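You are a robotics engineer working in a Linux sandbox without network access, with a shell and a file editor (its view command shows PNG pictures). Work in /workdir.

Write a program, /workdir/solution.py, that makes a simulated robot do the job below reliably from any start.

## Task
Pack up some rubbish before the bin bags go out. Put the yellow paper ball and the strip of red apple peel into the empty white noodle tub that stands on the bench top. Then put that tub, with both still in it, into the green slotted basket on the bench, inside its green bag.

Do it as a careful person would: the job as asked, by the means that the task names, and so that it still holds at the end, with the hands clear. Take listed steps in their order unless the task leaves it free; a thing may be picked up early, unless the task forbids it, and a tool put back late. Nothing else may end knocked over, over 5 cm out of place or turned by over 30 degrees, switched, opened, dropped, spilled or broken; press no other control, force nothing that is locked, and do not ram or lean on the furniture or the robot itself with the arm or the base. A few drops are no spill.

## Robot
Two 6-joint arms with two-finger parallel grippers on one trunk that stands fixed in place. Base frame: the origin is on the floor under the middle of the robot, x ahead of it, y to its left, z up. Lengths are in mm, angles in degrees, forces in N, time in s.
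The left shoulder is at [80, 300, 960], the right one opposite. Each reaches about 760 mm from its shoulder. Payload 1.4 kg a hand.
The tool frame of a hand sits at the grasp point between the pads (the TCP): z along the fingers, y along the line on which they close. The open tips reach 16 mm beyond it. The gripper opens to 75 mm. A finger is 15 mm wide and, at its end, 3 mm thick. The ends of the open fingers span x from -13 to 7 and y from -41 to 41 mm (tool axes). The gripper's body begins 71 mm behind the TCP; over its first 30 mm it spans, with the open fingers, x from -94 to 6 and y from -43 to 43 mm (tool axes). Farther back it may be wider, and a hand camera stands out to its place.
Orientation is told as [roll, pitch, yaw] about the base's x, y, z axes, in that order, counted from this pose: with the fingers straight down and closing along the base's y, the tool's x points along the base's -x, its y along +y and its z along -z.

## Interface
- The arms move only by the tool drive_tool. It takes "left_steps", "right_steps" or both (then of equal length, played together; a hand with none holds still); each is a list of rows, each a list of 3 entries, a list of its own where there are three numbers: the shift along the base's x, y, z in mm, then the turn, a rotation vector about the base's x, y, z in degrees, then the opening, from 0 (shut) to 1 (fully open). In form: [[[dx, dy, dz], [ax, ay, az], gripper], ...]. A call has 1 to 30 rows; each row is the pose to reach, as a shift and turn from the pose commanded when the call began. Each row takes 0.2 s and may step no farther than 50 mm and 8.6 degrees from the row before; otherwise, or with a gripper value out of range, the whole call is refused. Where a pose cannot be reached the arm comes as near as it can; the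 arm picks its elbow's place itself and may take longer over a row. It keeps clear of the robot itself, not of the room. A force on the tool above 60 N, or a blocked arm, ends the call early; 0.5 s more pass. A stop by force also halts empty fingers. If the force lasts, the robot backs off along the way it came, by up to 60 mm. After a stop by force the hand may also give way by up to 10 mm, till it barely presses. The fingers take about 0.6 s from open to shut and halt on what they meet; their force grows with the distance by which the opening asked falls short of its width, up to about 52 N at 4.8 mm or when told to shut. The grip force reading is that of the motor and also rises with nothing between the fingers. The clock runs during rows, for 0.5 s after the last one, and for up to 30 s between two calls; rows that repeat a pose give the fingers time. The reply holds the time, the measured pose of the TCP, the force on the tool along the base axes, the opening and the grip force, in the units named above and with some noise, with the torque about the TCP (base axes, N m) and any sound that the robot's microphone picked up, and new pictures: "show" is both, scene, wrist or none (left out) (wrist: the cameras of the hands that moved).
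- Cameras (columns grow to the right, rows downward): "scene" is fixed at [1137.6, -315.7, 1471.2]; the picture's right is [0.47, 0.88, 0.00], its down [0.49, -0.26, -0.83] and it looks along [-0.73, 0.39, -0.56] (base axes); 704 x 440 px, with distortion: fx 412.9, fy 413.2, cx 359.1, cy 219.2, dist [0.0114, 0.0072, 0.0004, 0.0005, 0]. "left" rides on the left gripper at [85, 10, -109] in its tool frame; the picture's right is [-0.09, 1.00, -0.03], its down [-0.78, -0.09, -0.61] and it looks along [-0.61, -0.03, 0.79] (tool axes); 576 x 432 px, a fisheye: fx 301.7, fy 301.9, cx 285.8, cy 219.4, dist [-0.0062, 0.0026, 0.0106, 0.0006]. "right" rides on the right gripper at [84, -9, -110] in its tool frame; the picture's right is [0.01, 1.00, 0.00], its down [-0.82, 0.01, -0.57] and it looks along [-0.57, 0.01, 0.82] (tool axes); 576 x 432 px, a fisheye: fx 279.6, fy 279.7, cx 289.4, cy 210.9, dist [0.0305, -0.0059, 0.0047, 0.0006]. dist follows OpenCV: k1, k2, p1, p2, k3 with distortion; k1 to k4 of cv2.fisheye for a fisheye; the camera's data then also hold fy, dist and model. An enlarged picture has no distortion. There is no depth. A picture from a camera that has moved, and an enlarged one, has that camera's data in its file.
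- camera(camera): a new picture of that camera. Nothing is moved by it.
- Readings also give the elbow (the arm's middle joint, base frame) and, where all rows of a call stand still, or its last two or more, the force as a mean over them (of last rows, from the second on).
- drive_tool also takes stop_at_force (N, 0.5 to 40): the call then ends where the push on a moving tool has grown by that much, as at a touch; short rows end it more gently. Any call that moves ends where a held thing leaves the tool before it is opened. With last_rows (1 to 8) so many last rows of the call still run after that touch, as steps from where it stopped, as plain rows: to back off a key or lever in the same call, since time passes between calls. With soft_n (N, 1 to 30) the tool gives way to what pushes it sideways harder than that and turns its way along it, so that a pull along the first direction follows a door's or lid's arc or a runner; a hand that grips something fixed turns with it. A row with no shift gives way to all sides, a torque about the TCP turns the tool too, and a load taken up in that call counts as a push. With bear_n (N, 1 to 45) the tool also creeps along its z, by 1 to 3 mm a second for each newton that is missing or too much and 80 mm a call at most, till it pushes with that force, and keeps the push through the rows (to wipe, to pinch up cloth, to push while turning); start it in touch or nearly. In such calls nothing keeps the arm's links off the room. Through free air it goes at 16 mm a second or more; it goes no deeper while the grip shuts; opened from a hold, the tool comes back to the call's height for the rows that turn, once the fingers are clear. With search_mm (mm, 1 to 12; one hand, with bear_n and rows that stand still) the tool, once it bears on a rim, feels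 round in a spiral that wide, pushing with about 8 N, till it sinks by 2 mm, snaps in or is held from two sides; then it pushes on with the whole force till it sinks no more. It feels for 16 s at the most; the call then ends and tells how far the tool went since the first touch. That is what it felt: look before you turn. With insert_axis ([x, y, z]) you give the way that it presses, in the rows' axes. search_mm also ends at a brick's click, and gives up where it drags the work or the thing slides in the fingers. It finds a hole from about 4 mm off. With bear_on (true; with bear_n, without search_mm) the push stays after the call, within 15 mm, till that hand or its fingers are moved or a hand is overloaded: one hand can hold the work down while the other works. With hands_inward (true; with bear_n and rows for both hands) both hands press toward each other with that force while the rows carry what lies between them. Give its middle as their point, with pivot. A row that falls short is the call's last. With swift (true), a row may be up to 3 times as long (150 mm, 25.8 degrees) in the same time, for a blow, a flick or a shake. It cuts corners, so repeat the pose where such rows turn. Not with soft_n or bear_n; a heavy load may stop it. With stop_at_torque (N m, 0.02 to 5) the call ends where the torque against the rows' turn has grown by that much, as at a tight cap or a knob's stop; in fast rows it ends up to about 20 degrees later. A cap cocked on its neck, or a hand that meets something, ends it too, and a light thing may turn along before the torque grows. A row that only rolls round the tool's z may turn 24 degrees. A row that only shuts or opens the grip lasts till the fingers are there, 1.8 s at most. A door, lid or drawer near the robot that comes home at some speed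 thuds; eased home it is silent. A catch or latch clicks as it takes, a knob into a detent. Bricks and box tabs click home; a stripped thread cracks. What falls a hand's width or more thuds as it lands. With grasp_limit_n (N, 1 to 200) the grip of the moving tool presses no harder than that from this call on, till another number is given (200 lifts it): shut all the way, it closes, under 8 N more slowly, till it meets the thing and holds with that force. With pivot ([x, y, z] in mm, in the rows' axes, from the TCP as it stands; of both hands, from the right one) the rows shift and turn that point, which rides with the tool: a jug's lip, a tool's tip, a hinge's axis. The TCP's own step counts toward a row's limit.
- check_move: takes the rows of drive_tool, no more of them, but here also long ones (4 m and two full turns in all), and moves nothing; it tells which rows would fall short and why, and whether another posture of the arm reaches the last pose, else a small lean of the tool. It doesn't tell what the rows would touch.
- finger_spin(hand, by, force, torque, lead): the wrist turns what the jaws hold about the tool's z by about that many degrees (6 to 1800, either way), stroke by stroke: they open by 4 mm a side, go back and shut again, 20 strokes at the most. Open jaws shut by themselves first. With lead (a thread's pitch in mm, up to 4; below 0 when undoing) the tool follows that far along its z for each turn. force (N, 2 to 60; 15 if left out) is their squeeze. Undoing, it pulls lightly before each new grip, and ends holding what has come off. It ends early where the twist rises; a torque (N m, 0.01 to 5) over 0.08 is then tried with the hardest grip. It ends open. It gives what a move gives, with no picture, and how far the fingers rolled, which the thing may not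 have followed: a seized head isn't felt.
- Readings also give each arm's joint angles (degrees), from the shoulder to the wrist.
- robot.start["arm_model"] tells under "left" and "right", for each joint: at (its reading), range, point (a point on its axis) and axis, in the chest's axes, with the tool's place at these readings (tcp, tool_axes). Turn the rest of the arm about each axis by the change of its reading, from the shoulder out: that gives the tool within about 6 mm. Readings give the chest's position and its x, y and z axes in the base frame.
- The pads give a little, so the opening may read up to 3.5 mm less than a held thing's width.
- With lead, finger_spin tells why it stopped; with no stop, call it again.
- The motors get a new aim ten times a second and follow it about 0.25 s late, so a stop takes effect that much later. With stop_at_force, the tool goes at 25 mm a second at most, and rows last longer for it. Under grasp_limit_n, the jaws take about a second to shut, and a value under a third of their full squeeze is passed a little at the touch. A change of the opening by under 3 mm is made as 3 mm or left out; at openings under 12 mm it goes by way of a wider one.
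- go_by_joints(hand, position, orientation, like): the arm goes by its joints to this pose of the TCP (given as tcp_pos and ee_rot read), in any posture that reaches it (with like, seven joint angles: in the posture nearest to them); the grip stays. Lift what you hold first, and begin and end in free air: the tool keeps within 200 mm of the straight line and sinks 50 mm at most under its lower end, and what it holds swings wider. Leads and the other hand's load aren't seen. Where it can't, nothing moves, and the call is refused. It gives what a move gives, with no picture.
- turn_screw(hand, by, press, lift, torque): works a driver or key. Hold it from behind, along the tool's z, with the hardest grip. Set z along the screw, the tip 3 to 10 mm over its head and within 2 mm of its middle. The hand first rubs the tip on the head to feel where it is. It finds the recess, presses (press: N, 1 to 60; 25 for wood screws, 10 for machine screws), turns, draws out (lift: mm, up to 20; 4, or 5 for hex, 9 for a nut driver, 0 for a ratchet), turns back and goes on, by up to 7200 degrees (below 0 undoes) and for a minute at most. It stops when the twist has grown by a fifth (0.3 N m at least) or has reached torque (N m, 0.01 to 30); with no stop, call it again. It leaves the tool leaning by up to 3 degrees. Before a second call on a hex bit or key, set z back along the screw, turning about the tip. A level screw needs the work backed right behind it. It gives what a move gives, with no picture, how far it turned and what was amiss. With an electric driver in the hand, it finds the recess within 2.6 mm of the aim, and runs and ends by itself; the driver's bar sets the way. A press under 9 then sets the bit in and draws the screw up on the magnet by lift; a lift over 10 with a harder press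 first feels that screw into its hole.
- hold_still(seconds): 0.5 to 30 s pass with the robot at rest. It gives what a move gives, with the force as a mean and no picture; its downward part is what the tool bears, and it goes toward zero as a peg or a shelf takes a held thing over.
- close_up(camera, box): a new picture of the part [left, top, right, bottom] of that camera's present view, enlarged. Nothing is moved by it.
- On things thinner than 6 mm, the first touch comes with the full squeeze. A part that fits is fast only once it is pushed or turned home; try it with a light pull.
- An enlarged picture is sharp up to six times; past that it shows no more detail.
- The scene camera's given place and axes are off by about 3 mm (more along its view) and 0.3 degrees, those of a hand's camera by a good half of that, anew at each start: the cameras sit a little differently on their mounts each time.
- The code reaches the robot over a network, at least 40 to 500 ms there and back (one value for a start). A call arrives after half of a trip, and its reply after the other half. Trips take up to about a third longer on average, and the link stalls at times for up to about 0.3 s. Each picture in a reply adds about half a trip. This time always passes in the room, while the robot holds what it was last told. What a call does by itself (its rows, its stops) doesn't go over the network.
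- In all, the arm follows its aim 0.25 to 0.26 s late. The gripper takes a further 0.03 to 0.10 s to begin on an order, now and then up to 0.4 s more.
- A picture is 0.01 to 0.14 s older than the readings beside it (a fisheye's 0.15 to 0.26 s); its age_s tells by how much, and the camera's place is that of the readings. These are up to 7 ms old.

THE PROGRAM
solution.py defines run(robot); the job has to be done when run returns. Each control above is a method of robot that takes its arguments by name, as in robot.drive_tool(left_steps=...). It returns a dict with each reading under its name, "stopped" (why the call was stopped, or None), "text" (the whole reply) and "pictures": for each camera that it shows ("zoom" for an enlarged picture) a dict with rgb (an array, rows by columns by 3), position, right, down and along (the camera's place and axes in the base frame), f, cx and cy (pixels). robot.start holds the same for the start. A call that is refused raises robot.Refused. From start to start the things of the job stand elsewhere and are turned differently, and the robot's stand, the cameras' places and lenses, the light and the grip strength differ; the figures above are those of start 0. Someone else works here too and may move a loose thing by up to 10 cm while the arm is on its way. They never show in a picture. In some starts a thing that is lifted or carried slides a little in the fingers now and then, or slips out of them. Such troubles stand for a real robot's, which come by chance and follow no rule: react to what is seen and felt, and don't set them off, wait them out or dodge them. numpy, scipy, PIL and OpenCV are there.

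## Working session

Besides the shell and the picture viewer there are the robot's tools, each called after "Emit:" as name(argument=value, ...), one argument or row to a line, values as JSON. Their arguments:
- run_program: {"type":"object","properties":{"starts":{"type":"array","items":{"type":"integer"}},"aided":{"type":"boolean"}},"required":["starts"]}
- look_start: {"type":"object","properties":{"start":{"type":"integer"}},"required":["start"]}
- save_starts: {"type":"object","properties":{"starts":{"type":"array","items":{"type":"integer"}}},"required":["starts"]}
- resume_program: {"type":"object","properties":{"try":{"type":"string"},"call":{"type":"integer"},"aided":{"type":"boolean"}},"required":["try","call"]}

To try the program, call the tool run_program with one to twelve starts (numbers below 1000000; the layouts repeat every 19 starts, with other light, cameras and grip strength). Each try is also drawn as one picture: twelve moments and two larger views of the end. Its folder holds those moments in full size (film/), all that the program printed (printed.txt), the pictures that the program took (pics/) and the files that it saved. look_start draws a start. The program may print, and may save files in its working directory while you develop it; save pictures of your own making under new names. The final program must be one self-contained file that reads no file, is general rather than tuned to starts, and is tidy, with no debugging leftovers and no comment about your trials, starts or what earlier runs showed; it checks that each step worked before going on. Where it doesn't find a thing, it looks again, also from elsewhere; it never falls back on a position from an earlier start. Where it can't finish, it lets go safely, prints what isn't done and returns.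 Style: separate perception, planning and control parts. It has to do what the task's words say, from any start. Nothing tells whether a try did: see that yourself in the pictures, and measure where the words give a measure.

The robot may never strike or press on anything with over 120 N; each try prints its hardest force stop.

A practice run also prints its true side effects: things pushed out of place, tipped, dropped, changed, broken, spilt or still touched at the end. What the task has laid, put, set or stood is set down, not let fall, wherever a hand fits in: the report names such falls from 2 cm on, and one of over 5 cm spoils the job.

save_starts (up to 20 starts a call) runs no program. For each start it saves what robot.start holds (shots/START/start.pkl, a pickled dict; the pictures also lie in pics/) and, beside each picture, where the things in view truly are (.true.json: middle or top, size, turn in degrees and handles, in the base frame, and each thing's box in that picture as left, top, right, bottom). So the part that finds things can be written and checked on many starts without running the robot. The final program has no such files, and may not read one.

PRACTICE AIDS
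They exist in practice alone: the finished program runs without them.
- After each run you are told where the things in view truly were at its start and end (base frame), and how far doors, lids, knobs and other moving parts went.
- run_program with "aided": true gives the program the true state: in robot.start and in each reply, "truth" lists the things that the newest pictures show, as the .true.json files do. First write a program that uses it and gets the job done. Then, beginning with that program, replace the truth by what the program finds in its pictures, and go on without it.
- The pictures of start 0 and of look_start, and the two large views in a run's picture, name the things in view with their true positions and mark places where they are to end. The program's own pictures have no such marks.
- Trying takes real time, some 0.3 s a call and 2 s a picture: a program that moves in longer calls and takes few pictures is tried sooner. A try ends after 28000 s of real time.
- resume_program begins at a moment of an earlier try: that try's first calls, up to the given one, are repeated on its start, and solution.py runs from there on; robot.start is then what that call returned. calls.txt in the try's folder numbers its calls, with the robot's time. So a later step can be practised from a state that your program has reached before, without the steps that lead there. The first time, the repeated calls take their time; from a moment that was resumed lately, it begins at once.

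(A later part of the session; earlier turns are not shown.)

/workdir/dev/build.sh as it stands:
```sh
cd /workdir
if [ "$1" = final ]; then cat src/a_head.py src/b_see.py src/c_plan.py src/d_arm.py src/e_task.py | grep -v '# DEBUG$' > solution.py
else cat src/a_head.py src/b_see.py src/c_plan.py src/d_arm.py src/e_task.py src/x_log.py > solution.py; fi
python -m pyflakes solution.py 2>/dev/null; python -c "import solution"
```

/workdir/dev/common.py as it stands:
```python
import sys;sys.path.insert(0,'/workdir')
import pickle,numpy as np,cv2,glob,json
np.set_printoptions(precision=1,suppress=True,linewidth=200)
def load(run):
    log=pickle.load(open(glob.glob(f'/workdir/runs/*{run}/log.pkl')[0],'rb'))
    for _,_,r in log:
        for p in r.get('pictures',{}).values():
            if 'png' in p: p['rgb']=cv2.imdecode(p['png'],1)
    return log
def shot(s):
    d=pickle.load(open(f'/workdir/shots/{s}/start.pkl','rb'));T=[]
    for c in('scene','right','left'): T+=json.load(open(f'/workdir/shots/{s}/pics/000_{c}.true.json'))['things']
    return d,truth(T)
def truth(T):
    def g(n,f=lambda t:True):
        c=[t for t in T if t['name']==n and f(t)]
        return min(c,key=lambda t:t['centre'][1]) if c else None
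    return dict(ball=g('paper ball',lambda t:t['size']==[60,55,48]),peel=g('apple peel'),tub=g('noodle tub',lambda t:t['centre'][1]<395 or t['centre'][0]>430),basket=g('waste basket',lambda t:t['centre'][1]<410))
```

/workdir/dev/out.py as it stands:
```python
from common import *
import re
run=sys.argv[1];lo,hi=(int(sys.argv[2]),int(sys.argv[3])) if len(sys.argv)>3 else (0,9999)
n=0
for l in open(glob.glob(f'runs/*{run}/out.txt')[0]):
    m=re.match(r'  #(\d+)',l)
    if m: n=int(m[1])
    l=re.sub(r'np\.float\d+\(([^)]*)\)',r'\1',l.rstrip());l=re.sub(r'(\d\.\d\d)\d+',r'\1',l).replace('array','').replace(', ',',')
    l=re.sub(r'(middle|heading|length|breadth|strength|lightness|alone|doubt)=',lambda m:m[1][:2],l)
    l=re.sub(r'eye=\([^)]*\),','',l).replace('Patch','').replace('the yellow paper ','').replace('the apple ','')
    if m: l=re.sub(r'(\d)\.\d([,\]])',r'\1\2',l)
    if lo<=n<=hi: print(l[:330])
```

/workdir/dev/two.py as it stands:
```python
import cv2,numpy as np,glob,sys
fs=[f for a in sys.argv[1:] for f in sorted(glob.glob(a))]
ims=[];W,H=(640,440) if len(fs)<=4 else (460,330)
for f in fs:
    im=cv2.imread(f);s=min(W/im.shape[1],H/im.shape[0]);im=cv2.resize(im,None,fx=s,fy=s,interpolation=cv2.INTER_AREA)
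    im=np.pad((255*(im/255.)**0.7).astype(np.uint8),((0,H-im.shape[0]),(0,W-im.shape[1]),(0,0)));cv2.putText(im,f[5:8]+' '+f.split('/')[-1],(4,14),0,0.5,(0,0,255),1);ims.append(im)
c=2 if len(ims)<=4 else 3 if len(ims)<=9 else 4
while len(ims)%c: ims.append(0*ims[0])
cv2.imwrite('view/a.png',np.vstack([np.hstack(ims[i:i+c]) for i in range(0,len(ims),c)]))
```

Emit:
run_program(
  starts=[128870,197211,66468],
  aided=true,
)

```text
start 128870: the program ran to its end; ended at 397 s after 244 calls; force stops 0; side effects: paper ball is still touched; picture: runs/043_start128870/film.png
truly, at the start (base frame, mm): paper ball middle [646.0, -160.0, 791.0], turned -127.0 degrees; noodle tub middle [407.0, 55.0, 810.0], turned -142.0 degrees; apple peel middle [422.0, -84.0, 773.0], turned -147.0 degrees; waste basket middle [471.0, 264.0, 873.0], turned 42.0 degrees; black bin's bag drawstring middle [293.0, 504.0, 936.0]; black bin's bag middle [292.0, 501.0, 913.0]; black waste bin middle [290.0, 506.0, 887.0], turned 42.0 degrees; noodle tub middle [291.0, 498.0, 816.0], turned 83.0 degrees; greasy napkin middle [291.0, 497.0, 807.0], turned 167.0 degrees; green basket's bag drawstring middle [471.0, 273.0, 909.0]; green basket's bag middle [469.0, 265.0, 906.0]; waste basket middle [574.0, 521.0, 873.0], turned 42.0 degrees; paper ball middle [690.0, -65.0, 789.0], turned -25.0 degrees; fresh bag drawstring middle [-27.0, 727.0, 780.0]
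truly, at the end (base frame, mm): paper ball middle [261.0, -300.0, 1096.0], turned -151.0 degrees; noodle tub middle [626.0, -131.0, 810.0], turned -111.0 degrees; apple peel middle [422.0, -84.0, 773.0], turned -147.0 degrees; waste basket middle [471.0, 264.0, 873.0], turned 42.0 degrees; black bin's bag drawstring middle [293.0, 504.0, 936.0]; green basket's bag drawstring middle [472.0, 274.0, 907.0]; green basket's bag middle [469.0, 265.0, 906.0]; black bin's bag middle [292.0, 501.0, 912.0]; black waste bin middle [290.0, 506.0, 887.0], turned 42.0 degrees; waste basket middle [574.0, 521.0, 873.0], turned 42.0 degrees
truly, parts that move: spray bottle trigger turns from 0 (shut) to 20 (open) degrees: -0 at the start, -0 to -0 on the way, -0 at the end

start 197211: the program ran to its end; ended at 186 s after 85 calls; force stops 0; side effects: none; picture: runs/043_start197211/film.png
truly, at the start (base frame, mm): paper ball middle [515.0, -164.0, 778.0], turned -72.0 degrees; noodle tub middle [487.0, 6.0, 797.0], turned 137.0 degrees; apple peel middle [500.0, -230.0, 760.0], turned 98.0 degrees; waste basket middle [526.0, 230.0, 860.0], turned 48.0 degrees; black bin's bag middle [326.0, 450.0, 899.0]; black waste bin middle [324.0, 455.0, 874.0], turned 48.0 degrees; black bin's bag drawstring middle [327.0, 453.0, 923.0]; green basket's bag middle [524.0, 230.0, 893.0]; green basket's bag drawstring middle [525.0, 239.0, 896.0]; waste basket middle [606.0, 495.0, 860.0], turned 48.0 degrees; outer folded bag strip middle [689.0, 82.0, 766.0], its own corners [[573.0, 44.0, 755.0], [661.0, -37.0, 755.0], [734.0, 42.0, 755.0], [645.0, 123.0, 755.0]], 37% lying open; bin bag roll middle [702.0, 97.0, 773.0], turned -42.0 degrees; inner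 folded bag strip middle [702.0, 96.0, 771.0], its own corners [[645.0, 124.0, 755.0], [734.0, 43.0, 755.0], [749.0, 58.0, 756.0], [660.0, 139.0, 756.0]], 15% lying open; paper ball middle [773.0, -79.0, 777.0], turned -20.0 degrees
truly, at the end (base frame, mm): paper ball middle [511.0, 239.0, 810.0], turned 22.0 degrees; noodle tub middle [529.0, 232.0, 827.0], turned 169.0 degrees; apple peel middle [535.0, 214.0, 796.0], turned -114.0 degrees; waste basket middle [527.0, 233.0, 860.0], turned 48.0 degrees; black bin's bag drawstring middle [327.0, 453.0, 923.0]; black bin's bag middle [326.0, 450.0, 899.0]; black waste bin middle [324.0, 455.0, 874.0], turned 48.0 degrees; green basket's bag drawstring middle [524.0, 239.0, 906.0]; green basket's bag middle [523.0, 234.0, 879.0]
truly, parts that move: spray bottle trigger turns from 0 (shut) to 20 (open) degrees: -0 at the start, -0 to -0 on the way, -0 at the end

start 66468: the program ran to its end; ended at 148 s after 84 calls; force stops 0; side effects: none; picture: runs/043_start66468/film.png
truly, at the start (base frame, mm): paper ball middle [670.0, -171.0, 791.0], turned 0.0 degrees; noodle tub middle [494.0, 68.0, 810.0], turned 87.0 degrees; apple peel middle [612.0, -99.0, 772.0], turned -32.0 degrees; waste basket middle [585.0, 315.0, 872.0], turned 43.0 degrees; black bin's bag middle [403.0, 550.0, 912.0]; black waste bin middle [400.0, 555.0, 887.0], turned 43.0 degrees; black bin's bag drawstring middle [403.0, 553.0, 936.0]; green basket's bag middle [584.0, 316.0, 906.0]; green basket's bag drawstring middle [585.0, 325.0, 908.0]
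truly, at the end (base frame, mm): paper ball middle [562.0, 319.0, 825.0], turned 99.0 degrees; noodle tub middle [583.0, 318.0, 839.0], turned 121.0 degrees; apple peel middle [610.0, 320.0, 799.0], turned 109.0 degrees; waste basket middle [585.0, 317.0, 872.0], turned 44.0 degrees; black bin's bag drawstring middle [403.0, 553.0, 936.0]; black bin's bag middle [403.0, 550.0, 912.0]; green basket's bag drawstring middle [581.0, 323.0, 919.0]; black waste bin middle [400.0, 555.0, 887.0], turned 43.0 degrees; green basket's bag middle [582.0, 318.0, 891.0]
truly, parts that move: spray bottle trigger turns from 0 (shut) to 20 (open) degrees: -0 at the start, -0 to -0 on the way, -0 at the end
```

```bash
cd /workdir && grep -h -n -E "Setback|Done|Not done" runs/043_*/out.txt; python dev/out.py 043_start128870 12 75 | cut -c1-200
```

```text
39:Setback: the tub doesn't show clearly.
76:Setback: the tub doesn't show clearly.
111:Setback: the tub doesn't show clearly.
148:Setback: the tub doesn't show clearly.
199:Setback: the tub doesn't show clearly.
240:Setback: the yellow paper ball wasn't found.
272:Setback: the yellow paper ball wasn't found.
274:Not done: the yellow paper ball wasn't seen in the tub; the apple peel wasn't seen in the tub; the tub wasn't seen in the basket
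111:Done.
110:Done.
  #13 t14.3 r n6 d[18,4,-54] p[663,-144,849] r[0,-39,14] F[-7,-1,0] w75.0 g0.1
sight ball [(mi([ 683.2,-142.1, 802.5]),he-160.04,le57.04,br51.11,hue=84.04,st0.34,li-0.39,al0.79,unevenness=0.36,do0.00)]
in tool [17.3 -2.1 44.2]
grasp [ 678.8 -142.8  804.5] [-0.  38.7 -0. ] 5.59
  #15 t16.3 r n6 d[12,-1,-42] p[675,-142,811] r[-0,-38,14] F[-14,-4,1] w75.0 g0.0
sight ball [(mi([ 681.2,-145.3, 804.5]),he-161.88,le57.55,br51.49,hue=84.93,st0.34,li-0.54,al0.45,unevenness=0.51,do0.22)]
in tool [ 2.8 -3.   4.9]
  #17 t18.7 r n2 d[0,0,0] p[679,-141,812] r[0,-39,14] F[4,1,1] w44.4 g14.2
  #18 t20.7 r n7 d[-25,-7,90] p[648,-148,877] r[-0,-38,14] F[6,1,-0] w35.0 g18.9
  #19 t24.5 r n13 d[-287,152,49] p[365,1,936] r[-5,-22,70] F[4,3,1] w34.6 g18.6
sight right [416.1 112.3 765.7] [-5.4 -7.7 56.5] 0.71
   foot [399.1  88.1 748.5] skew [-7.7  5.4  0. ]
  #21 t27.6 r n8 d[34,88,-59] p[400,91,889] r[-8,-33,73] F[0,-0,2] w34.4 g18.6
sight right [424.1  97.7 762.1] [-2.3 -2.7 57.2] 0.49
FAULT-HANDLED tub gone
  #23 t29.6 r n3 d[2,3,33] p[400,91,905] r[-8,-33,73] F[7,6,-0] w34.4 g18.8
  #24 t35.8 r n27 d[51,-3,-10] p[452,91,911] r[28,17,-42] F[-3,-0,1] w34.4 g18.2
sight right [396.2  53.  745.9] [-0.5  0.5 57.3] 0.91
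  #26 t38.3 r n7 d[-34,-58,-9] p[415,34,899] r[9,15,-29] F[-11,-6,-1] w34.4 g17.8
sight right [424.4  78.8 758.3] [ 1.2  1.  57.3] 0.84
  #28 t40.8 r n7 d[61,48,24] p[477,80,910] r[28,18,-45] F[0,0,-1] w34.4 g18.2
sight right [406.7  50.1 758.7] [ 0.4 -1.3 57.3] 0.91
  #30 t47.6 r n26 d[-89,-95,9] p[391,-16,924] r[-11,-31,87] F[1,-0,-1] w34.4 g18.2
sight right [394.9 122.3 739.3] [-1.7 -4.9 57.1] 0.66
Setback: the tub doesn't show clearly.
  #32 t50.5 r n8 d[0,0,0] p[390,-16,924] r[-11,-31,87] F[1,1,-0] w34.4 g18.1
  #33 t53.9 r n14 d[273,-133,-75] p[663,-145,856] r[0,-39,14] F[-9,-2,-0] w32.8 g18.4
  #34 t55.7 r n6 d[15,4,-36] p[677,-142,822] r[0,-39,13] F[-13,-3,1] w32.1 g18.8
  #35 t56.9 r n3 d[2,2,-11] p[681,-140,812] r[0,-39,14] F[-10,-2,0] w32.1 g18.8
  #36 t58.1 r n2 d[0,0,0] p[681,-140,812] r[0,-40,14] F[-9,-1,0] w50.1 g0.1
  #37 t59.3 r n2 d[0,0,0] p[682,-141,812] r[0,-40,14] F[-7,-2,1] w70.1 g0.1
  #38 t61.3 r n7 d[-22,-3,68] p[660,-146,865] r[0,-39,14] F[9,3,0] w70.1 g0.2
  #39 t62.9 r n5 d[2,1,38] p[659,-146,898] r[0,-40,14] F[-1,0,-3] w70.1 g0.1
  #40 t67.1 r n18 d[-384,-155,205] p[277,-300,1118] r[0,-35,0] F[1,1,4] w70.1 g0.0
survey [394.5  65.7 755.9] [452.2 281.2 755.9]
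locate (mi([ 639.9,-149.6, 779.9]),he170.31,le53.05,br50.79,hue=77.25,st0.42,li-0.07,al1.0,unevenness=0.06,do0.00)
grasp [ 639.9 -149.6  772.5] [ 0.1 28.3  0. ] 1.78
  #46 t73.2 r n17 d[337,145,-252] p[612,-157,871] r[0,-28,14] F[-14,-4,-1] w75.0 g0.1
sight ball [(mi([ 730.4,-115.5, 772.5]),he-156.95,le69.55,br60.04,hue=82.12,st0.35,li-0.32,al0.58,unevenness=0.34,do2.33)]
in tool [-22.    7.  107.3]
grasp [ 678.7 -133.2  787.7] [ 0.  38.8 -0. ] 5.66
  #48 t75.0 r n4 d[29,14,22] p[642,-142,879] r[0,-38,15] F[13,3,0] w75.0 g0.1
sight ball [(mi([ 708.5,-127. , 787.7]),he-158.80,le65.12,br56.90,hue=82.72,st0.35,li-0.31,al0.70,unevenness=0.35,do0.32)]
in tool [21.5 -2.8 93.4]
grasp [ 682.3 -134.9  792.5] [-0.  39.7  0.1] 6.09
  #50 t77.0 r n6 d[23,1,-58] p[664,-138,835] r[-0,-39,15] F[-9,-2,-0] w75.0 g0.0
sight ball [(mi([ 703.2,-132.9, 792.5]),he-161.15,le68.03,br58.58,hue=84.25,st0.35,li-0.44,al0.62,unevenness=0.39,do1.16)]
in tool [12.6 -4.3 35. ]
grasp [ 677.8 -139.1  800.3] [ 0.  38.5  0.1] 5.53
  #52 t78.8 r n5 d[9,-1,-35] p[674,-137,810] r[0,-38,14] F[-11,-2,3] w74.9 g0.1
sight ball [(mi([ 691.9,-137.2, 800.3]),he-161.72,le64.09,br55.63,hue=85.02,st0.34,li-0.53,al0.29,unevenness=0.43,do1.18)]
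in tool [ 4.3 -3.6  5.3]
  #54 t80.5 r n4 d[-7,-2,39] p[667,-140,822] r[0,-38,14] F[7,1,-1] w75.0 g0.0
grasp [ 675.1 -141.4  803.9] [ 0.  37.8 -0. ] 5.22
  #55 t81.9 r n4 d[4,-2,-35] p[672,-141,811] r[0,-38,14] F[-10,-2,2] w75.0 g0.2
sight ball [(mi([ 681.6,-140.4, 803.9]),he-161.01,le59.49,br51.59,hue=85.09,st0.35,li-0.56,al0.37,unevenness=0.45,do0.56)]
in tool [ 2.8 -1.4  5.1]
  #57 t85.5 r n2 d[0,0,0] p[675,-140,810] r[0,-38,13] F[-8,-1,2] w35.8 g15.4
  #58 t87.3 r n6 d[-23,-6,92] p[650,-148,880] r[0,-38,13] F[4,2,-1] w34.4 g18.6
  #59 t91.5 r n15 d[-248,123,15] p[404,-29,902] r[12,-35,74] F[2,1,-2] w33.3 g18.8
sight right [422.5 107.9 751.6] [-6.3  0.2 57. ] 0.56
Setback: the tub doesn't show clearly.
  #61 t94.4 r n8 d[0,0,0] p[403,-29,902] r[12,-35,75] F[4,1,0] w33.3 g18.4
  #62 t98.1 r n15 d[260,-119,-54] p[661,-142,858] r[0,-39,13] F[-11,-3,0] w31.6 g17.5
  #63 t99.9 r n6 d[12,2,-38] p[674,-140,823] r[0,-39,13] F[-1,-0,1] w31.6 g17.9
  #64 t101.3 r n4 d[1,0,-13] p[675,-141,812] r[0,-38,13] F[-15,-3,1] w31.6 g18.3
  #65 t102.5 r n2 d[0,0,0] p[675,-140,813] r[0,-38,13] F[-8,-1,1] w42.1 g2.2
  #66 t103.7 r n2 d[0,0,0] p[675,-140,813] r[0,-38,13] F[-8,-1,0] w62.2 g0.0
  #67 t105.7 r n7 d[-19,-4,71] p[657,-146,863] r[0,-38,13] F[8,2,-0] w62.2 g0.1
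  #68 t107.3 r n5 d[1,0,36] p[657,-147,894] r[0,-39,13] F[0,0,-2] w62.2 g0.0
  #69 t111.5 r n18 d[-380,-152,210] p[281,-298,1119] r[0,-35,0] F[1,2,3] w62.2 g0.0
survey [394.6  65.8 755.9] [453.2 281.2 755.9]
locate (mi([ 633.3,-148.9, 779.9]),he171.60,le53.22,br50.55,hue=77.21,st0.42,li-0.08,al1.0,unevenness=0.06,do0.00)
grasp [ 633.3 -148.9  772.5] [-0.  26.9  0.1] 1.40
  #75 t117.7 r n17 d[329,147,-254] p[606,-154,869] r[0,-26,14] F[-8,-2,-1] w75.0 g0.0
sight ball [(mi([ 719.3,-117. , 772.5]),he-157.04,le68.59,br59.44,hue=82.03,st0.35,li-0.32,al0.62,unevenness=0.32,do1.82)]
in tool [-24.5   4.2 103.9]
grasp [ 671.9 -132.9  787.6] [ 0.  37.2  0.1] 4.91
```

View /workdir/runs/043_start128870/film.png

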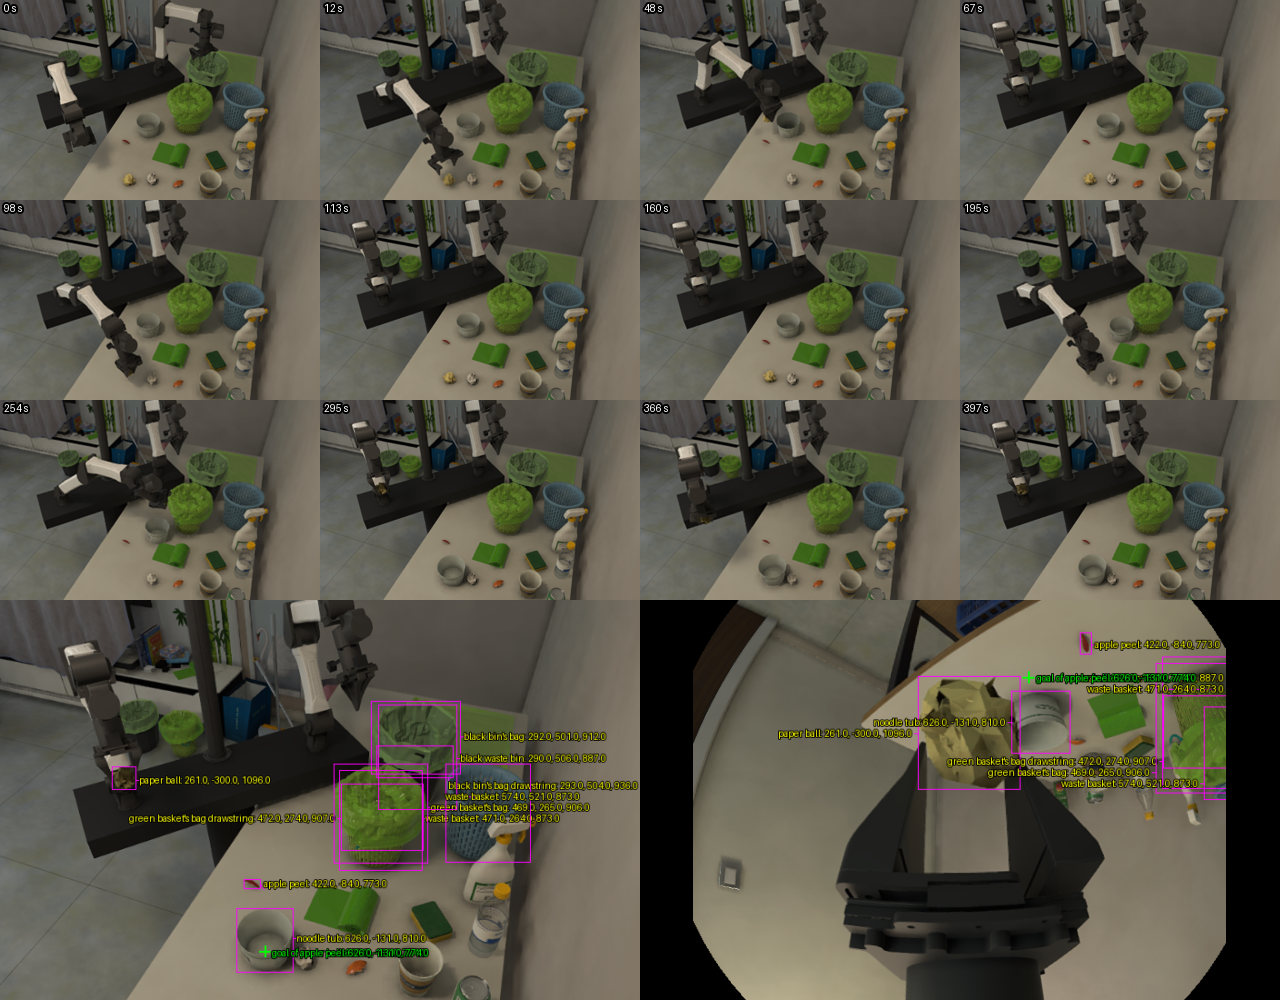

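```bash
cd /workdir && sh dev/build.sh final; ls runs/043_start128870/pics | grep right.png | tr '\n' ' '; echo; python dev/out.py 043_start128870 0 12 | cut -c1-200;  python dev/out.py 043_start128870 76 200 | grep -E "sight right|foot|Setback|FAULT|survey" | cut -c1-200; sed -n '/^class Kinematics/,/^class /p' src/c_plan.py; grep -n "def " src/c_plan.py
```

```text
000_right.png 011_right.png 014_right.png 016_right.png 018_right.png 024_right.png 026_right.png 031_right.png 033_right.png 036_right.png 039_right.png 058_right.png 061_right.png 063_right.png 065_right.png 069_right.png 075_right.png 094_right.png 097_right.png 099_right.png 101_right.png 106_right.png 109_right.png 129_right.png 131_right.png 133_right.png 136_right.png 141_right.png 143_right.png 164_right.png 166_right.png 168_right.png 170_right.png 175_right.png 177_right.png 180_right.png 182_right.png 184_right.png 188_right.png 190_right.png 215_right.png 217_right.png 219_right.png 222_right.png 224_right.png 226_right.png 228_right.png 254_right.png 256_right.png 258_right.png 260_right.png 263_right.png 265_right.png 267_right.png 
  #1 t1.5 l n2 d[0,0,0] p[236,462,1033] r[0,-0,0] F[0,0,0] w0.0 g35.7
  #2 t3.3 l n6 d[-0,-1,19] p[235,461,1049] r[6,-7,0] F[-2,-1,-4] w0.0 g35.9
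  #3 t5.5 l n8 d[43,-164,67] p[279,297,1118] r[-0,-35,-0] F[0,2,-2] w0.0 g35.8
survey [400.8  62.7 763.3] [462.2 272.5 763.3]
locate (mi([ 646.4,-156.6, 787.3]),he167.99,le52.20,br50.76,hue=77.74,st0.42,li-0.06,al1.0,unevenness=0.05,do0.00)
grasp [ 646.4 -156.6  787.3] [-0.  29.8 -0. ] 2.18
  #9 t10.4 r n11 d[224,143,1] p[619,-160,888] r[0,-30,13] F[-10,-4,-1] w75.0 g0.1
sight ball [(mi([ 709.6,-130.1, 787.3]),he-157.39,le60.68,br54.57,hue=82.24,st0.35,li-0.26,al0.83,unevenness=0.31,do0.20)]
in tool [-11.9   5.9 113.2]
grasp [ 683.7 -138.6  797.1] [ 0.  39.9  0.2] 6.20
  #11 t12.2 r n4 d[26,14,13] p[646,-149,888] r[0,-39,14] F[13,3,-0] w75.0 g0.1
sight ball [(mi([ 695.7,-137.5, 797.1]),he-159.00,le58.88,br53.34,hue=82.96,st0.35,li-0.28,al0.83,unevenness=0.32,do0.00)]
in tool [26.2 -0.5 89.1]
grasp [ 681.5 -141.   802.5] [ 0.  39.4  0. ] 5.94
sight right [421.7 122.  751.7] [-2.3 -4.1 57.1] 0.63
   foot [415.4 110.7 741.7] skew [-4.1  2.3  0. ]
sight right [384.9 146.5 748.2] [ 6.6 -7.  56.5] 0.57
Setback: the tub doesn't show clearly.
survey [394.6  65.5 755.9] [452.2 280.8 755.9]
sight right [448.2 132.5 740.8] [-3.5  7.  56.8] 0.67
   foot [438.2 152.4 746.5] skew [7.  3.5 0. ]
sight right [420.2 188.  771.4] [-7.8  6.2 56.4] 0.57
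Setback: the tub doesn't show clearly.
survey [454.7 113.9 755.9] [453.  281.2 755.9]
sight right [408.9 139.2 743.6] [ 7.1 -3.3 56.8] 0.43
FAULT-HANDLED tub gone
sight right [496.6 139.2 718.4] [ 0.8  1.4 57.3] 0.89
sight right [479.6 110.7 740.9] [-1.1  1.2 57.3] 0.93
sight right [499.9 147.5 749.8] [-4.1 -7.  56.7] 0.63
   foot [488.7 128.4 734. ] skew [-7.   4.2  0. ]
sight right [509.5 156.5 737.2] [ 1.9  2.5 57.2] 0.2
FAULT-HANDLED tub gone
sight right [490.3 113.6 726.2] [-0.   0.4 57.3] 0.86
sight right [505.5 167.2 733.7] [-4.8 -9.1 56.4] 0.51
Setback: the tub doesn't show clearly.
survey [ 612.6 -126.9  748.6] [446.  285.2 748.6]
sight right [641.2 -95.4 716.8] [ 0.6  1.3 57.3] 0.73
sight right [633.5 -99.4 728.8] [ 0.2 -1.  57.3] 0.7
class Kinematics:
    """Closed-form model of one arm: base swing, shoulder, elbow, wrist pitch, wrist swing, roll.

    Poses are those of the real hand, which is turned by `skew` about the TCP against the hand as the motors read it.
    """
    LOW = np.array([-140.0, -88, 2, -88, 2, -118])
    HIGH = np.array([140.0, 118, 175, 88, 178, 118])
    SHOULDER_AHEAD, UPPER_ARM, FOREARM, WRIST_LINK = 20.0, 264.0, 252.24, 74.0
    FOREARM_BEND = np.arctan2(60, 245)
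    WRIST_IN_TOOL = np.array([-44.0, 0.0, -166.3])
    LONGEST_STRETCH = 503.0

    def __init__(self, model, chest):
        self.base = np.array([*model["point"][0][:2], model["point"][1][2]]) + chest
        self.skew = np.eye(3)

    def as_read(self, pose):
        return Pose(pose.p, self.skew.T @ pose.R)

    def as_real(self, pose):
        return Pose(pose.p, self.skew @ pose.R)

    def bearing(self, point):
        return np.degrees(np.arctan2(point[1] - self.base[1], point[0] - self.base[0]))

    def reach(self, points):
        return np.linalg.norm((points - self.base)[..., :2], axis=-1)

    def joints(self, pose):
        """Joint angles for the poses, and by how much each pose is out of range (0 if it is within)."""
        pose = self.as_read(pose)
        wrist = pose.point(self.WRIST_IN_TOOL) - self.base
        swing = np.arctan2(wrist[..., 1], wrist[..., 0])
        c, s, z = np.cos(swing), np.sin(swing), pose.R[..., 2]
        lean = np.arctan2(z[..., 0] * c + z[..., 1] * s, -z[..., 2])
        aside = np.arcsin(np.clip(z[..., 1] * c - z[..., 0] * s, -1, 1))
        ahead = np.stack([np.cos(lean) * c, np.cos(lean) * s, np.sin(lean)], -1)
        roll = np.arctan2((ahead * pose.R[..., 1]).sum(-1), -(ahead * pose.R[..., 0]).sum(-1))
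        out = np.hypot(wrist[..., 0], wrist[..., 1]) - self.SHOULDER_AHEAD - self.WRIST_LINK * np.sin(lean)
        up = wrist[..., 2] + self.WRIST_LINK * np.cos(lean)
        stretch, a, b = np.hypot(out, up), self.UPPER_ARM, self.FOREARM
        bend = np.arccos(np.clip((stretch ** 2 - a * a - b * b) / (2 * a * b), -1, 1))
        shoulder = np.arctan2(out, up) - np.arctan2(b * np.sin(bend), a + b * np.cos(bend))
        elbow = bend + self.FOREARM_BEND
        q = np.degrees(np.stack([swing, shoulder, elbow, np.pi - lean - shoulder - elbow, np.pi / 2 - aside, roll], -1))
        beyond = (excess(q - self.HIGH + 5) + excess(self.LOW + 5 - q)).sum(-1)
        return q, beyond + excess(stretch - self.LONGEST_STRETCH)

    def frames(self, q):
        """The tool's pose and the places of the elbow, the forearm's end, the wrist and the wrist's motor."""
        swing, shoulder, elbow, pitch, aside, roll = np.moveaxis(q, -1, 0)
        heading = turn("z", swing)

        def link(angle, length):
            return heading @ turn("y", angle) @ UP * length

        at_elbow = self.base + heading[..., 0] * self.SHOULDER_AHEAD + link(shoulder, self.UPPER_ARM)
        at_pitch = at_elbow + link(shoulder + elbow - np.degrees(self.FOREARM_BEND), self.FOREARM)
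        total = shoulder + elbow + pitch
        wrist = at_pitch + link(total, self.WRIST_LINK)
        R = heading @ turn("zxy", -roll, 90 - aside, total - 180) @ FINGERS_DOWN
        tool = self.as_real(Pose(wrist - R @ self.WRIST_IN_TOOL, R))
        return tool, at_elbow, at_pitch, wrist, wrist + link(total - 90, 55)

    def pose(self, q):
        return self.frames(q)[0]

    def link_spheres(self, q):
        """Centres and radii of spheres that cover the arm from the elbow to the wrist."""
        _, elbow, pitch, wrist, motor = self.frames(q)
        centres = [elbow + t * (pitch - elbow) for t in np.linspace(0, 1, 6)] + [wrist, motor]
        return np.stack(centres, -2), np.full(len(centres), 38.0)


class HandShape:
26:    def __init__(self, model, chest):
30:    def as_read(self, pose):
33:    def as_real(self, pose):
36:    def bearing(self, point):
39:    def reach(self, points):
42:    def joints(self, pose):
62:    def frames(self, q):
67:        def link(angle, length):
78:    def pose(self, q):
81:    def link_spheres(self, q):
95:    def __init__(self, camera_at):
100:    def body(self, opening):
106:    def whole(self, opening):
110:def room_outside(vessel, foot, points):
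118:def room_inside(vessel, foot, points):
126:def least_room(room, pose, spheres):
135:    def room(self, points):
142:def hand_axes(yaw, pitch, roll):
147:def backed_off(pose, distance):
152:def lowest_tip(pose, opening):
159:def rim_grip(side, pitch):
164:def tub_spheres(tub_in_tool):
177:    def feasible(self):
181:def choose(pose_of, cost, bounds, rounds, like=None):
190:def cheapest(choices):
194:def shared_spot(foot, bare, kinematics):
205:    def __init__(self, kinematics, camera):
208:    def strain(self, pose):
211:    def room(self, pose, spheres, obstacles):
215:    def approach_cost(self, pose, opening, bench, obstacles, way):
225:    def rest(self, eye, sights):
233:    def lookouts(self, bench):
242:    def viewpoint(self, target, height, obstacles):
246:        def pose_of(x):
250:        def cost(x):
261:    def ball_grasp(self, patch, obstacles, like=None):
264:        def pose_of(x):
268:        def cost(x):
274:    def peel_grasp(self, patch, beyond, obstacles, like=None):
279:        def pose_of(x):
284:        def cost(x):
291:    def tub_grasp(self, foot, grip, obstacles, like=None):
293:        def pose_of(x):
296:        def cost(x):
303:    def rim_grasp(self, foot, obstacles):
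312:    def way_in(self, pose_of, end, rooms, climb, step, dislike=lambda pose: 0):
316:            def cost(x, below=way[-1]):
325:    def release_in_tub(self, foot, load, opening, ball, obstacles, like=None):
333:        def pose_of(x):
337:        def inside(points):
340:        def beside(points):
343:        def rooms(pose):
346:        def lowest(pose):
349:        def cost(x):
366:    def release_in_basket(self, foot, tub_in_tool, like=None):
371:        def pose_of(x):
375:        def inside(points):
378:        def off_wall(points):
381:        def lean(pose):
384:        def rooms(pose):
388:        def lowest(pose):
391:        def cost(x):
402:    def way_off_bag(self, foot, pose):
409:    def above(self, pose, height):
415:    def stand_off(self, pose, target, distance):
420:    def path(self, start, goal, spheres, bench, obstacles):
422:        def lifted(pose, height):
425:        def room(q):
```

```bash
cd /workdir && B=runs/043_start128870/pics; python dev/two.py $B/{024,026,031,033,039,075,106,109,141,143,182,184}_right.png; sed -n '90,108p;205,260p;312,365p;409,450p' src/c_plan.py; sed -n '/^class Overview/,/^# ----/p' src/b_see.py
```

```text
    MIDDLE = np.array([-44.0, 0.0, -64.0])
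    FINGER_EDGE = strung([(7, 25, -68), (7, 25, -48), (6, 2, 16), (-7, 2, 16), (-94, 25, -54), (-94, 25, -68)], 11)
    PLATE_EDGE = strung([(6, 0, -64), (6, 36, -64), (0, 43, -72), (-84, 43, -72), (-94, 36, -64), (-94, 0, -64),
                         (-94, 15, -110), (-84, 43, -84), (0, 43, -84)], 25)

    def __init__(self, camera_at):
        housing = camera_at + [7, 0, -9]
        stick = strung([(-15, 0, housing[2] - 4), housing - [0, 0, 4]], 20)
        self.camera = np.vstack([np.c_[stick, np.full(len(stick), 6.0)], [*housing, 16.0]])

    def body(self, opening):
        half = np.vstack([self.FINGER_EDGE + [0, opening / 2, 0], self.PLATE_EDGE])
        edges = np.vstack([half, half * [1, -1, 1]])
        motor = [(-44, 0, z, 29) for z in (-110, -135)]
        return np.vstack([np.c_[edges, np.zeros(len(edges))], motor])

    def whole(self, opening):
        return np.vstack([self.body(opening), self.camera])

    def __init__(self, kinematics, camera):
        self.kin, self.camera, self.shape = kinematics, camera, HandShape(camera.p)

    def strain(self, pose):
        return 30 * self.kin.joints(pose)[1]

    def room(self, pose, spheres, obstacles):
        centres, radii = self.kin.link_spheres(self.kin.joints(pose)[0])
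        return np.minimum(least_room(obstacles.room, pose, spheres), (obstacles.room(centres) - radii).min(-1))

    def approach_cost(self, pose, opening, bench, obstacles, way):
        """Cost of being out of reach or too near to something, at a grasp and on the way in to it."""
        spheres = self.shape.whole(opening)
        upper = spheres[spheres[:, 2] < -30]
        cost = 8 * excess(20 - least_room(lambda x: x[..., 2] - bench, pose, upper))
        for at in (pose, backed_off(pose, way / 2), backed_off(pose, way)):
            room = self.room(at, spheres, obstacles)
            cost = cost + self.strain(at) + 0.6 * excess(22 - room) + 5 * excess(8 - room)
        return cost

    def rest(self, eye, sights):
        """A folded pose, swung outward as far as it takes to keep out of an eye's lines of sight."""
        q = np.array([[swing * np.sign(self.kin.base[1]), -25, 95, 75, 90, 0] for swing in (0, 25, 50, 75)], float)
        body = np.concatenate([self.kin.link_spheres(q)[0], self.kin.pose(q).place([(0, 0, 0), (-44, 0, -80)])], 1)
        lines = np.vstack([strung([eye, sight], 25) for sight in sights])
        clear = np.linalg.norm(body[:, :, None] - lines, axis=-1).min((1, 2))
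        return self.kin.pose(q[np.minimum(clear, 130).argmax()])

    def lookouts(self, bench):
        """High poses from which the hand's camera sees the bench, each with the place in the middle of its sight."""
        inward = -np.sign(self.kin.base[1])
        for swing, shoulder, elbow in ((32, 22, 54), (-5, 22, 54), (0, -5, 90), (48, -5, 88)):
            pose = self.kin.pose(np.array([swing * inward, shoulder, elbow, 83, 90, 0], float))
            eye = pose.times(self.camera)
            sight = eye.R @ turn("x", 21) @ UP
            yield pose, eye.p + sight * (bench - eye.p[2]) / sight[2]

    def viewpoint(self, target, height, obstacles):
        """A pose in which the hand's camera looks down on the target, past the fingers."""
        bearing, spheres = self.kin.bearing(target), self.shape.whole(FULL_OPENING)

        def pose_of(x):
            R = turn("zxyz", x[3], x[4], -x[5], bearing) @ FINGERS_DOWN
            return Pose(target + x[:3].T - R @ self.camera.p, R)

        def cost(x):
            pose = pose_of(x)
            right, down, along = np.einsum("nij,in->jn", pose.R @ self.camera.R, -x[:3])
            framing = (excess(abs(np.degrees(np.arctan2(right, along))) - 22)
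                       + excess(abs(np.degrees(np.arctan2(down, along)) + 18) - 4))
            taste = 0.002 * (x[0] ** 2 + x[1] ** 2 + (x[2] - height) ** 2) + 0.08 * abs(x[3]) + 0.01 * x[4] ** 2
            return taste + 3 * framing + self.strain(pose) + 4 * excess(30 - self.room(pose, spheres, obstacles))

        bounds = [(-130, 130), (-130, 130), (height - 40, height + 60), (-100, 100), (-30, 30), (-25, 45)]
        return choose(pose_of, cost, bounds, 50)

    def way_in(self, pose_of, end, rooms, climb, step, dislike=lambda pose: 0):
        """The choice, with poses that lead down to it as far from a vessel's wall as they can."""
        way = [end.numbers]
        for _ in range(int(np.ceil(climb / step))):
            def cost(x, below=way[-1]):
                pose = pose_of(x)
                change = 0.02 * ((x.T - below) ** 2 @ [1, 1, 0, 4, 4, 4])
                tight = sum(0.1 * excess(22 - room) ** 2 for room in rooms(pose))
                return self.strain(pose) + change + tight + dislike(pose) + 0.004 * (x[0] ** 2 + x[1] ** 2)

            way.append(best_of(cost, around(way[-1] + [0, 0, step, 0, 0, 0], [15, 15, 0, 6, 8, 10]), 25, 80)[0])
        return replace(end, way=[pose_of(x) for x in reversed(way)])

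    def release_in_tub(self, foot, load, opening, ball, obstacles, like=None):
        """The pose that brings the load (spheres in the tool frame) nearest to the tub's floor.

        It goes beside the ball if that is in already, else to one side, to leave room for what follows.
        """
        bearing, body = self.kin.bearing(foot), self.shape.body(opening)
        whole, middle = self.shape.whole(opening), load[:, :3].mean(0)

        def pose_of(x):
            R = hand_axes(bearing + x[3], x[4], x[5])
            return Pose(foot + np.einsum("...ij,j...->...i", turn("z", bearing + x[3]), x[:3]) - R @ middle, R)

        def inside(points):
            return room_inside(TUB, foot, points)

        def beside(points):
            return np.minimum(room_outside(TUB, foot, points), points[..., 2] - foot[2] - 25)

        def rooms(pose):
            return least_room(inside, pose, body), least_room(inside, pose, load), least_room(beside, pose, self.shape.camera)

        def lowest(pose):
            return least_room(lambda points: points[..., 2] - foot[2], pose, load)

        def cost(x):
            pose = pose_of(x)
            fall, (hand_room, load_room, camera_room) = lowest(pose) - 5, rooms(pose)
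            total = abs(fall) + 10 * excess(-fall) + 10 * excess(fall - 30) + 0.01 * abs(x[3]) + 0.004 * x[5] ** 2
            total += self.strain(pose) + self.strain(backed_off(pose, 25)) + 0.3 * excess(x[4] - 35)
            total += 4 * (excess(6 - hand_room) + excess(5 - load_room) + excess(10 - camera_room))
            total += 3 * excess(12 - self.room(pose, whole, obstacles))
            if ball is None:
                return total + 0.35 * excess(16 - abs((pose.point(middle) - foot) @ turn("z", bearing)[:, 1]))
            gap = least_room(lambda points: np.linalg.norm(points - ball, axis=-1), pose, np.vstack([body, load]))
            return total + 3 * excess(BALL_RADIUS - gap)

        sectors = [None] if like else [(-125, -15), (-15, 15), (15, 125)]
        end = cheapest(choose(pose_of, cost, [(-30, 40), (-40, 40), (10, 70), yaws, (5, 50), (-30, 30)], 60, like)
                       for yaws in sectors)
        return self.way_in(pose_of, end, rooms, TUB.height + 12 - lowest(end.pose), 16)

    def above(self, pose, height):
        """The pose, raised straight up and leant as far as that takes to stay within reach."""
        bearing, leans = np.radians(self.kin.bearing(pose.p)), np.array(sorted(np.arange(-30.0, 62.0, 2.0), key=abs))
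        R = turn_by(np.outer(leans, [np.sin(bearing), -np.cos(bearing), 0])) @ pose.R
        return Pose(pose.p + height * UP, R[self.strain(Pose(pose.p + height * UP, R)).argmin()])

    def stand_off(self, pose, target, distance):
        """The pose, moved without a turn so that the camera has the target in full view beyond the fingertips."""
        eye = target - distance * pose.R @ self.camera.R @ turn("x", 21) @ UP
        return self.above(Pose(eye - pose.R @ self.camera.p, pose.R), 0)

    def path(self, start, goal, spheres, bench, obstacles):
        """Poses from start to goal along straight lines in joint space, by way of higher ones where needed."""
        def lifted(pose, height):
            return self.kin.joints(self.above(pose, height))[0]

        def room(q):
            pose = self.kin.pose(q)
            return np.minimum(self.room(pose, spheres, obstacles), least_room(lambda x: x[..., 2] - bench - 45, pose, spheres))

        first, last = self.kin.joints(start)[0], self.kin.joints(goal)[0]
        heights = (0, 40, 80, 130, 190)
        ups, downs = [lifted(start, h) for h in heights], [lifted(goal, h) for h in heights]
        ends = np.minimum(room(np.array([first, last])), 25)
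        best, least = None, np.inf
        for up in ups:
            for down in downs:
                q = strung([first, up, down, last], 4.0)
                run = np.r_[0, np.cumsum(np.linalg.norm(np.diff(q, axis=0), axis=1))]
                wanted = np.minimum(25, np.minimum(ends[0] + run, ends[1] + run[-1] - run))
                cost = run[-1] + 12 * excess(wanted - room(q)).max()
                if cost < least:
                    best, least = q, cost
        return [self.kin.pose(q) for q in best[1:]]

class Overview:
    """Finds things with the fixed camera. Its methods give None where they find nothing."""
    WORK_MIDDLE, WORK_SPAN = np.array([540.0, 20.0, 760.0]), 420

    def __init__(self, robot):
        self.robot, self.view = robot, View(robot.start["pictures"]["scene"])
        self.bench, self.heights = self.WORK_MIDDLE[2], []

    @property
    def middle(self):
        return np.r_[self.WORK_MIDDLE[:2], self.bench]

    def look(self):
        self.view = View(self.robot.camera(camera="scene")["pictures"]["scene"])

    def close_up(self, point, radius):
        half = np.minimum(radius * self.view.pixels_per_mm(point) / self.view.size[1], 0.5) * self.view.size
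        centre = np.clip(self.view.project(point), half, self.view.size - half)
        box = np.rint(np.r_[centre - half, centre + half]).astype(int).tolist()
        return View(self.robot.close_up(camera="scene", box=box)["pictures"]["zoom"])

    def tub(self):
        rough = TubFinder(self.view, self.middle).standing(self.middle, 320).foot_on(self.bench, self.view)
        view = self.close_up(rough + TUB_MIDDLE, 90)
        seen = TubFinder(view, rough).standing(rough, 28)
        if not seen.sure or abs(seen.foot[2] - self.bench) > 40:
            return None
        if not self.heights:
            self.note_bench(seen.foot[2])
        return seen.foot_on(self.bench, view)

    def held_tub(self, expected):
        """The middle of the tub in mid-air, near an expected pose."""
        view = self.close_up(expected.point(TUB_MIDDLE), 100)
        feet = np.vstack([grid(expected.p + dz * UP, 36, 4) for dz in (-18, 0, 18)])
        seen = TubFinder(view, expected.p).best_among(feet, expected.R[:, 2], 7)
        return seen.foot + TUB_MIDDLE[2] * seen.axis if seen.share > 0.65 else None

    def note_bench(self, height):
        self.heights.append(height)
        self.bench = np.mean(self.heights)

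    def basket(self):
        rough = find_bag(self.view, self.middle, self.WORK_SPAN)
        return None if rough is None else self.basket_near(rough)

    def basket_near(self, place):
        view = self.close_up(place + 120 * UP, 190)
        bag = find_bag(view, np.r_[place[:2], self.bench], 120)
        return None if bag is None else (bag + fit_basket(view, bag)) / 2

    def litter(self, finder, allowed):
        """The likeliest allowed patch in close-ups of what looks like the litter or, failing that, of the whole bench."""
        middle, found = self.middle + finder.kind.middle_height * UP, []
        likely = list(filter(allowed, finder.find(self.view, middle, self.WORK_SPAN + 80, 16)))
        tiles = [middle + [x, y, 0] for x in (-110, 110) for y in (-320, -100, 120)]
        for place, radius, span in [(patch.middle, 85, 50) for patch in likely[:3]] + [(tile, 130, 250) for tile in tiles]:
            found += filter(allowed, finder.find(self.close_up(place, radius), place, span, 7))
            if any(patch.doubt < 3 for patch in found):
                break
        return min(found, key=lambda patch: patch.doubt, default=None)
```

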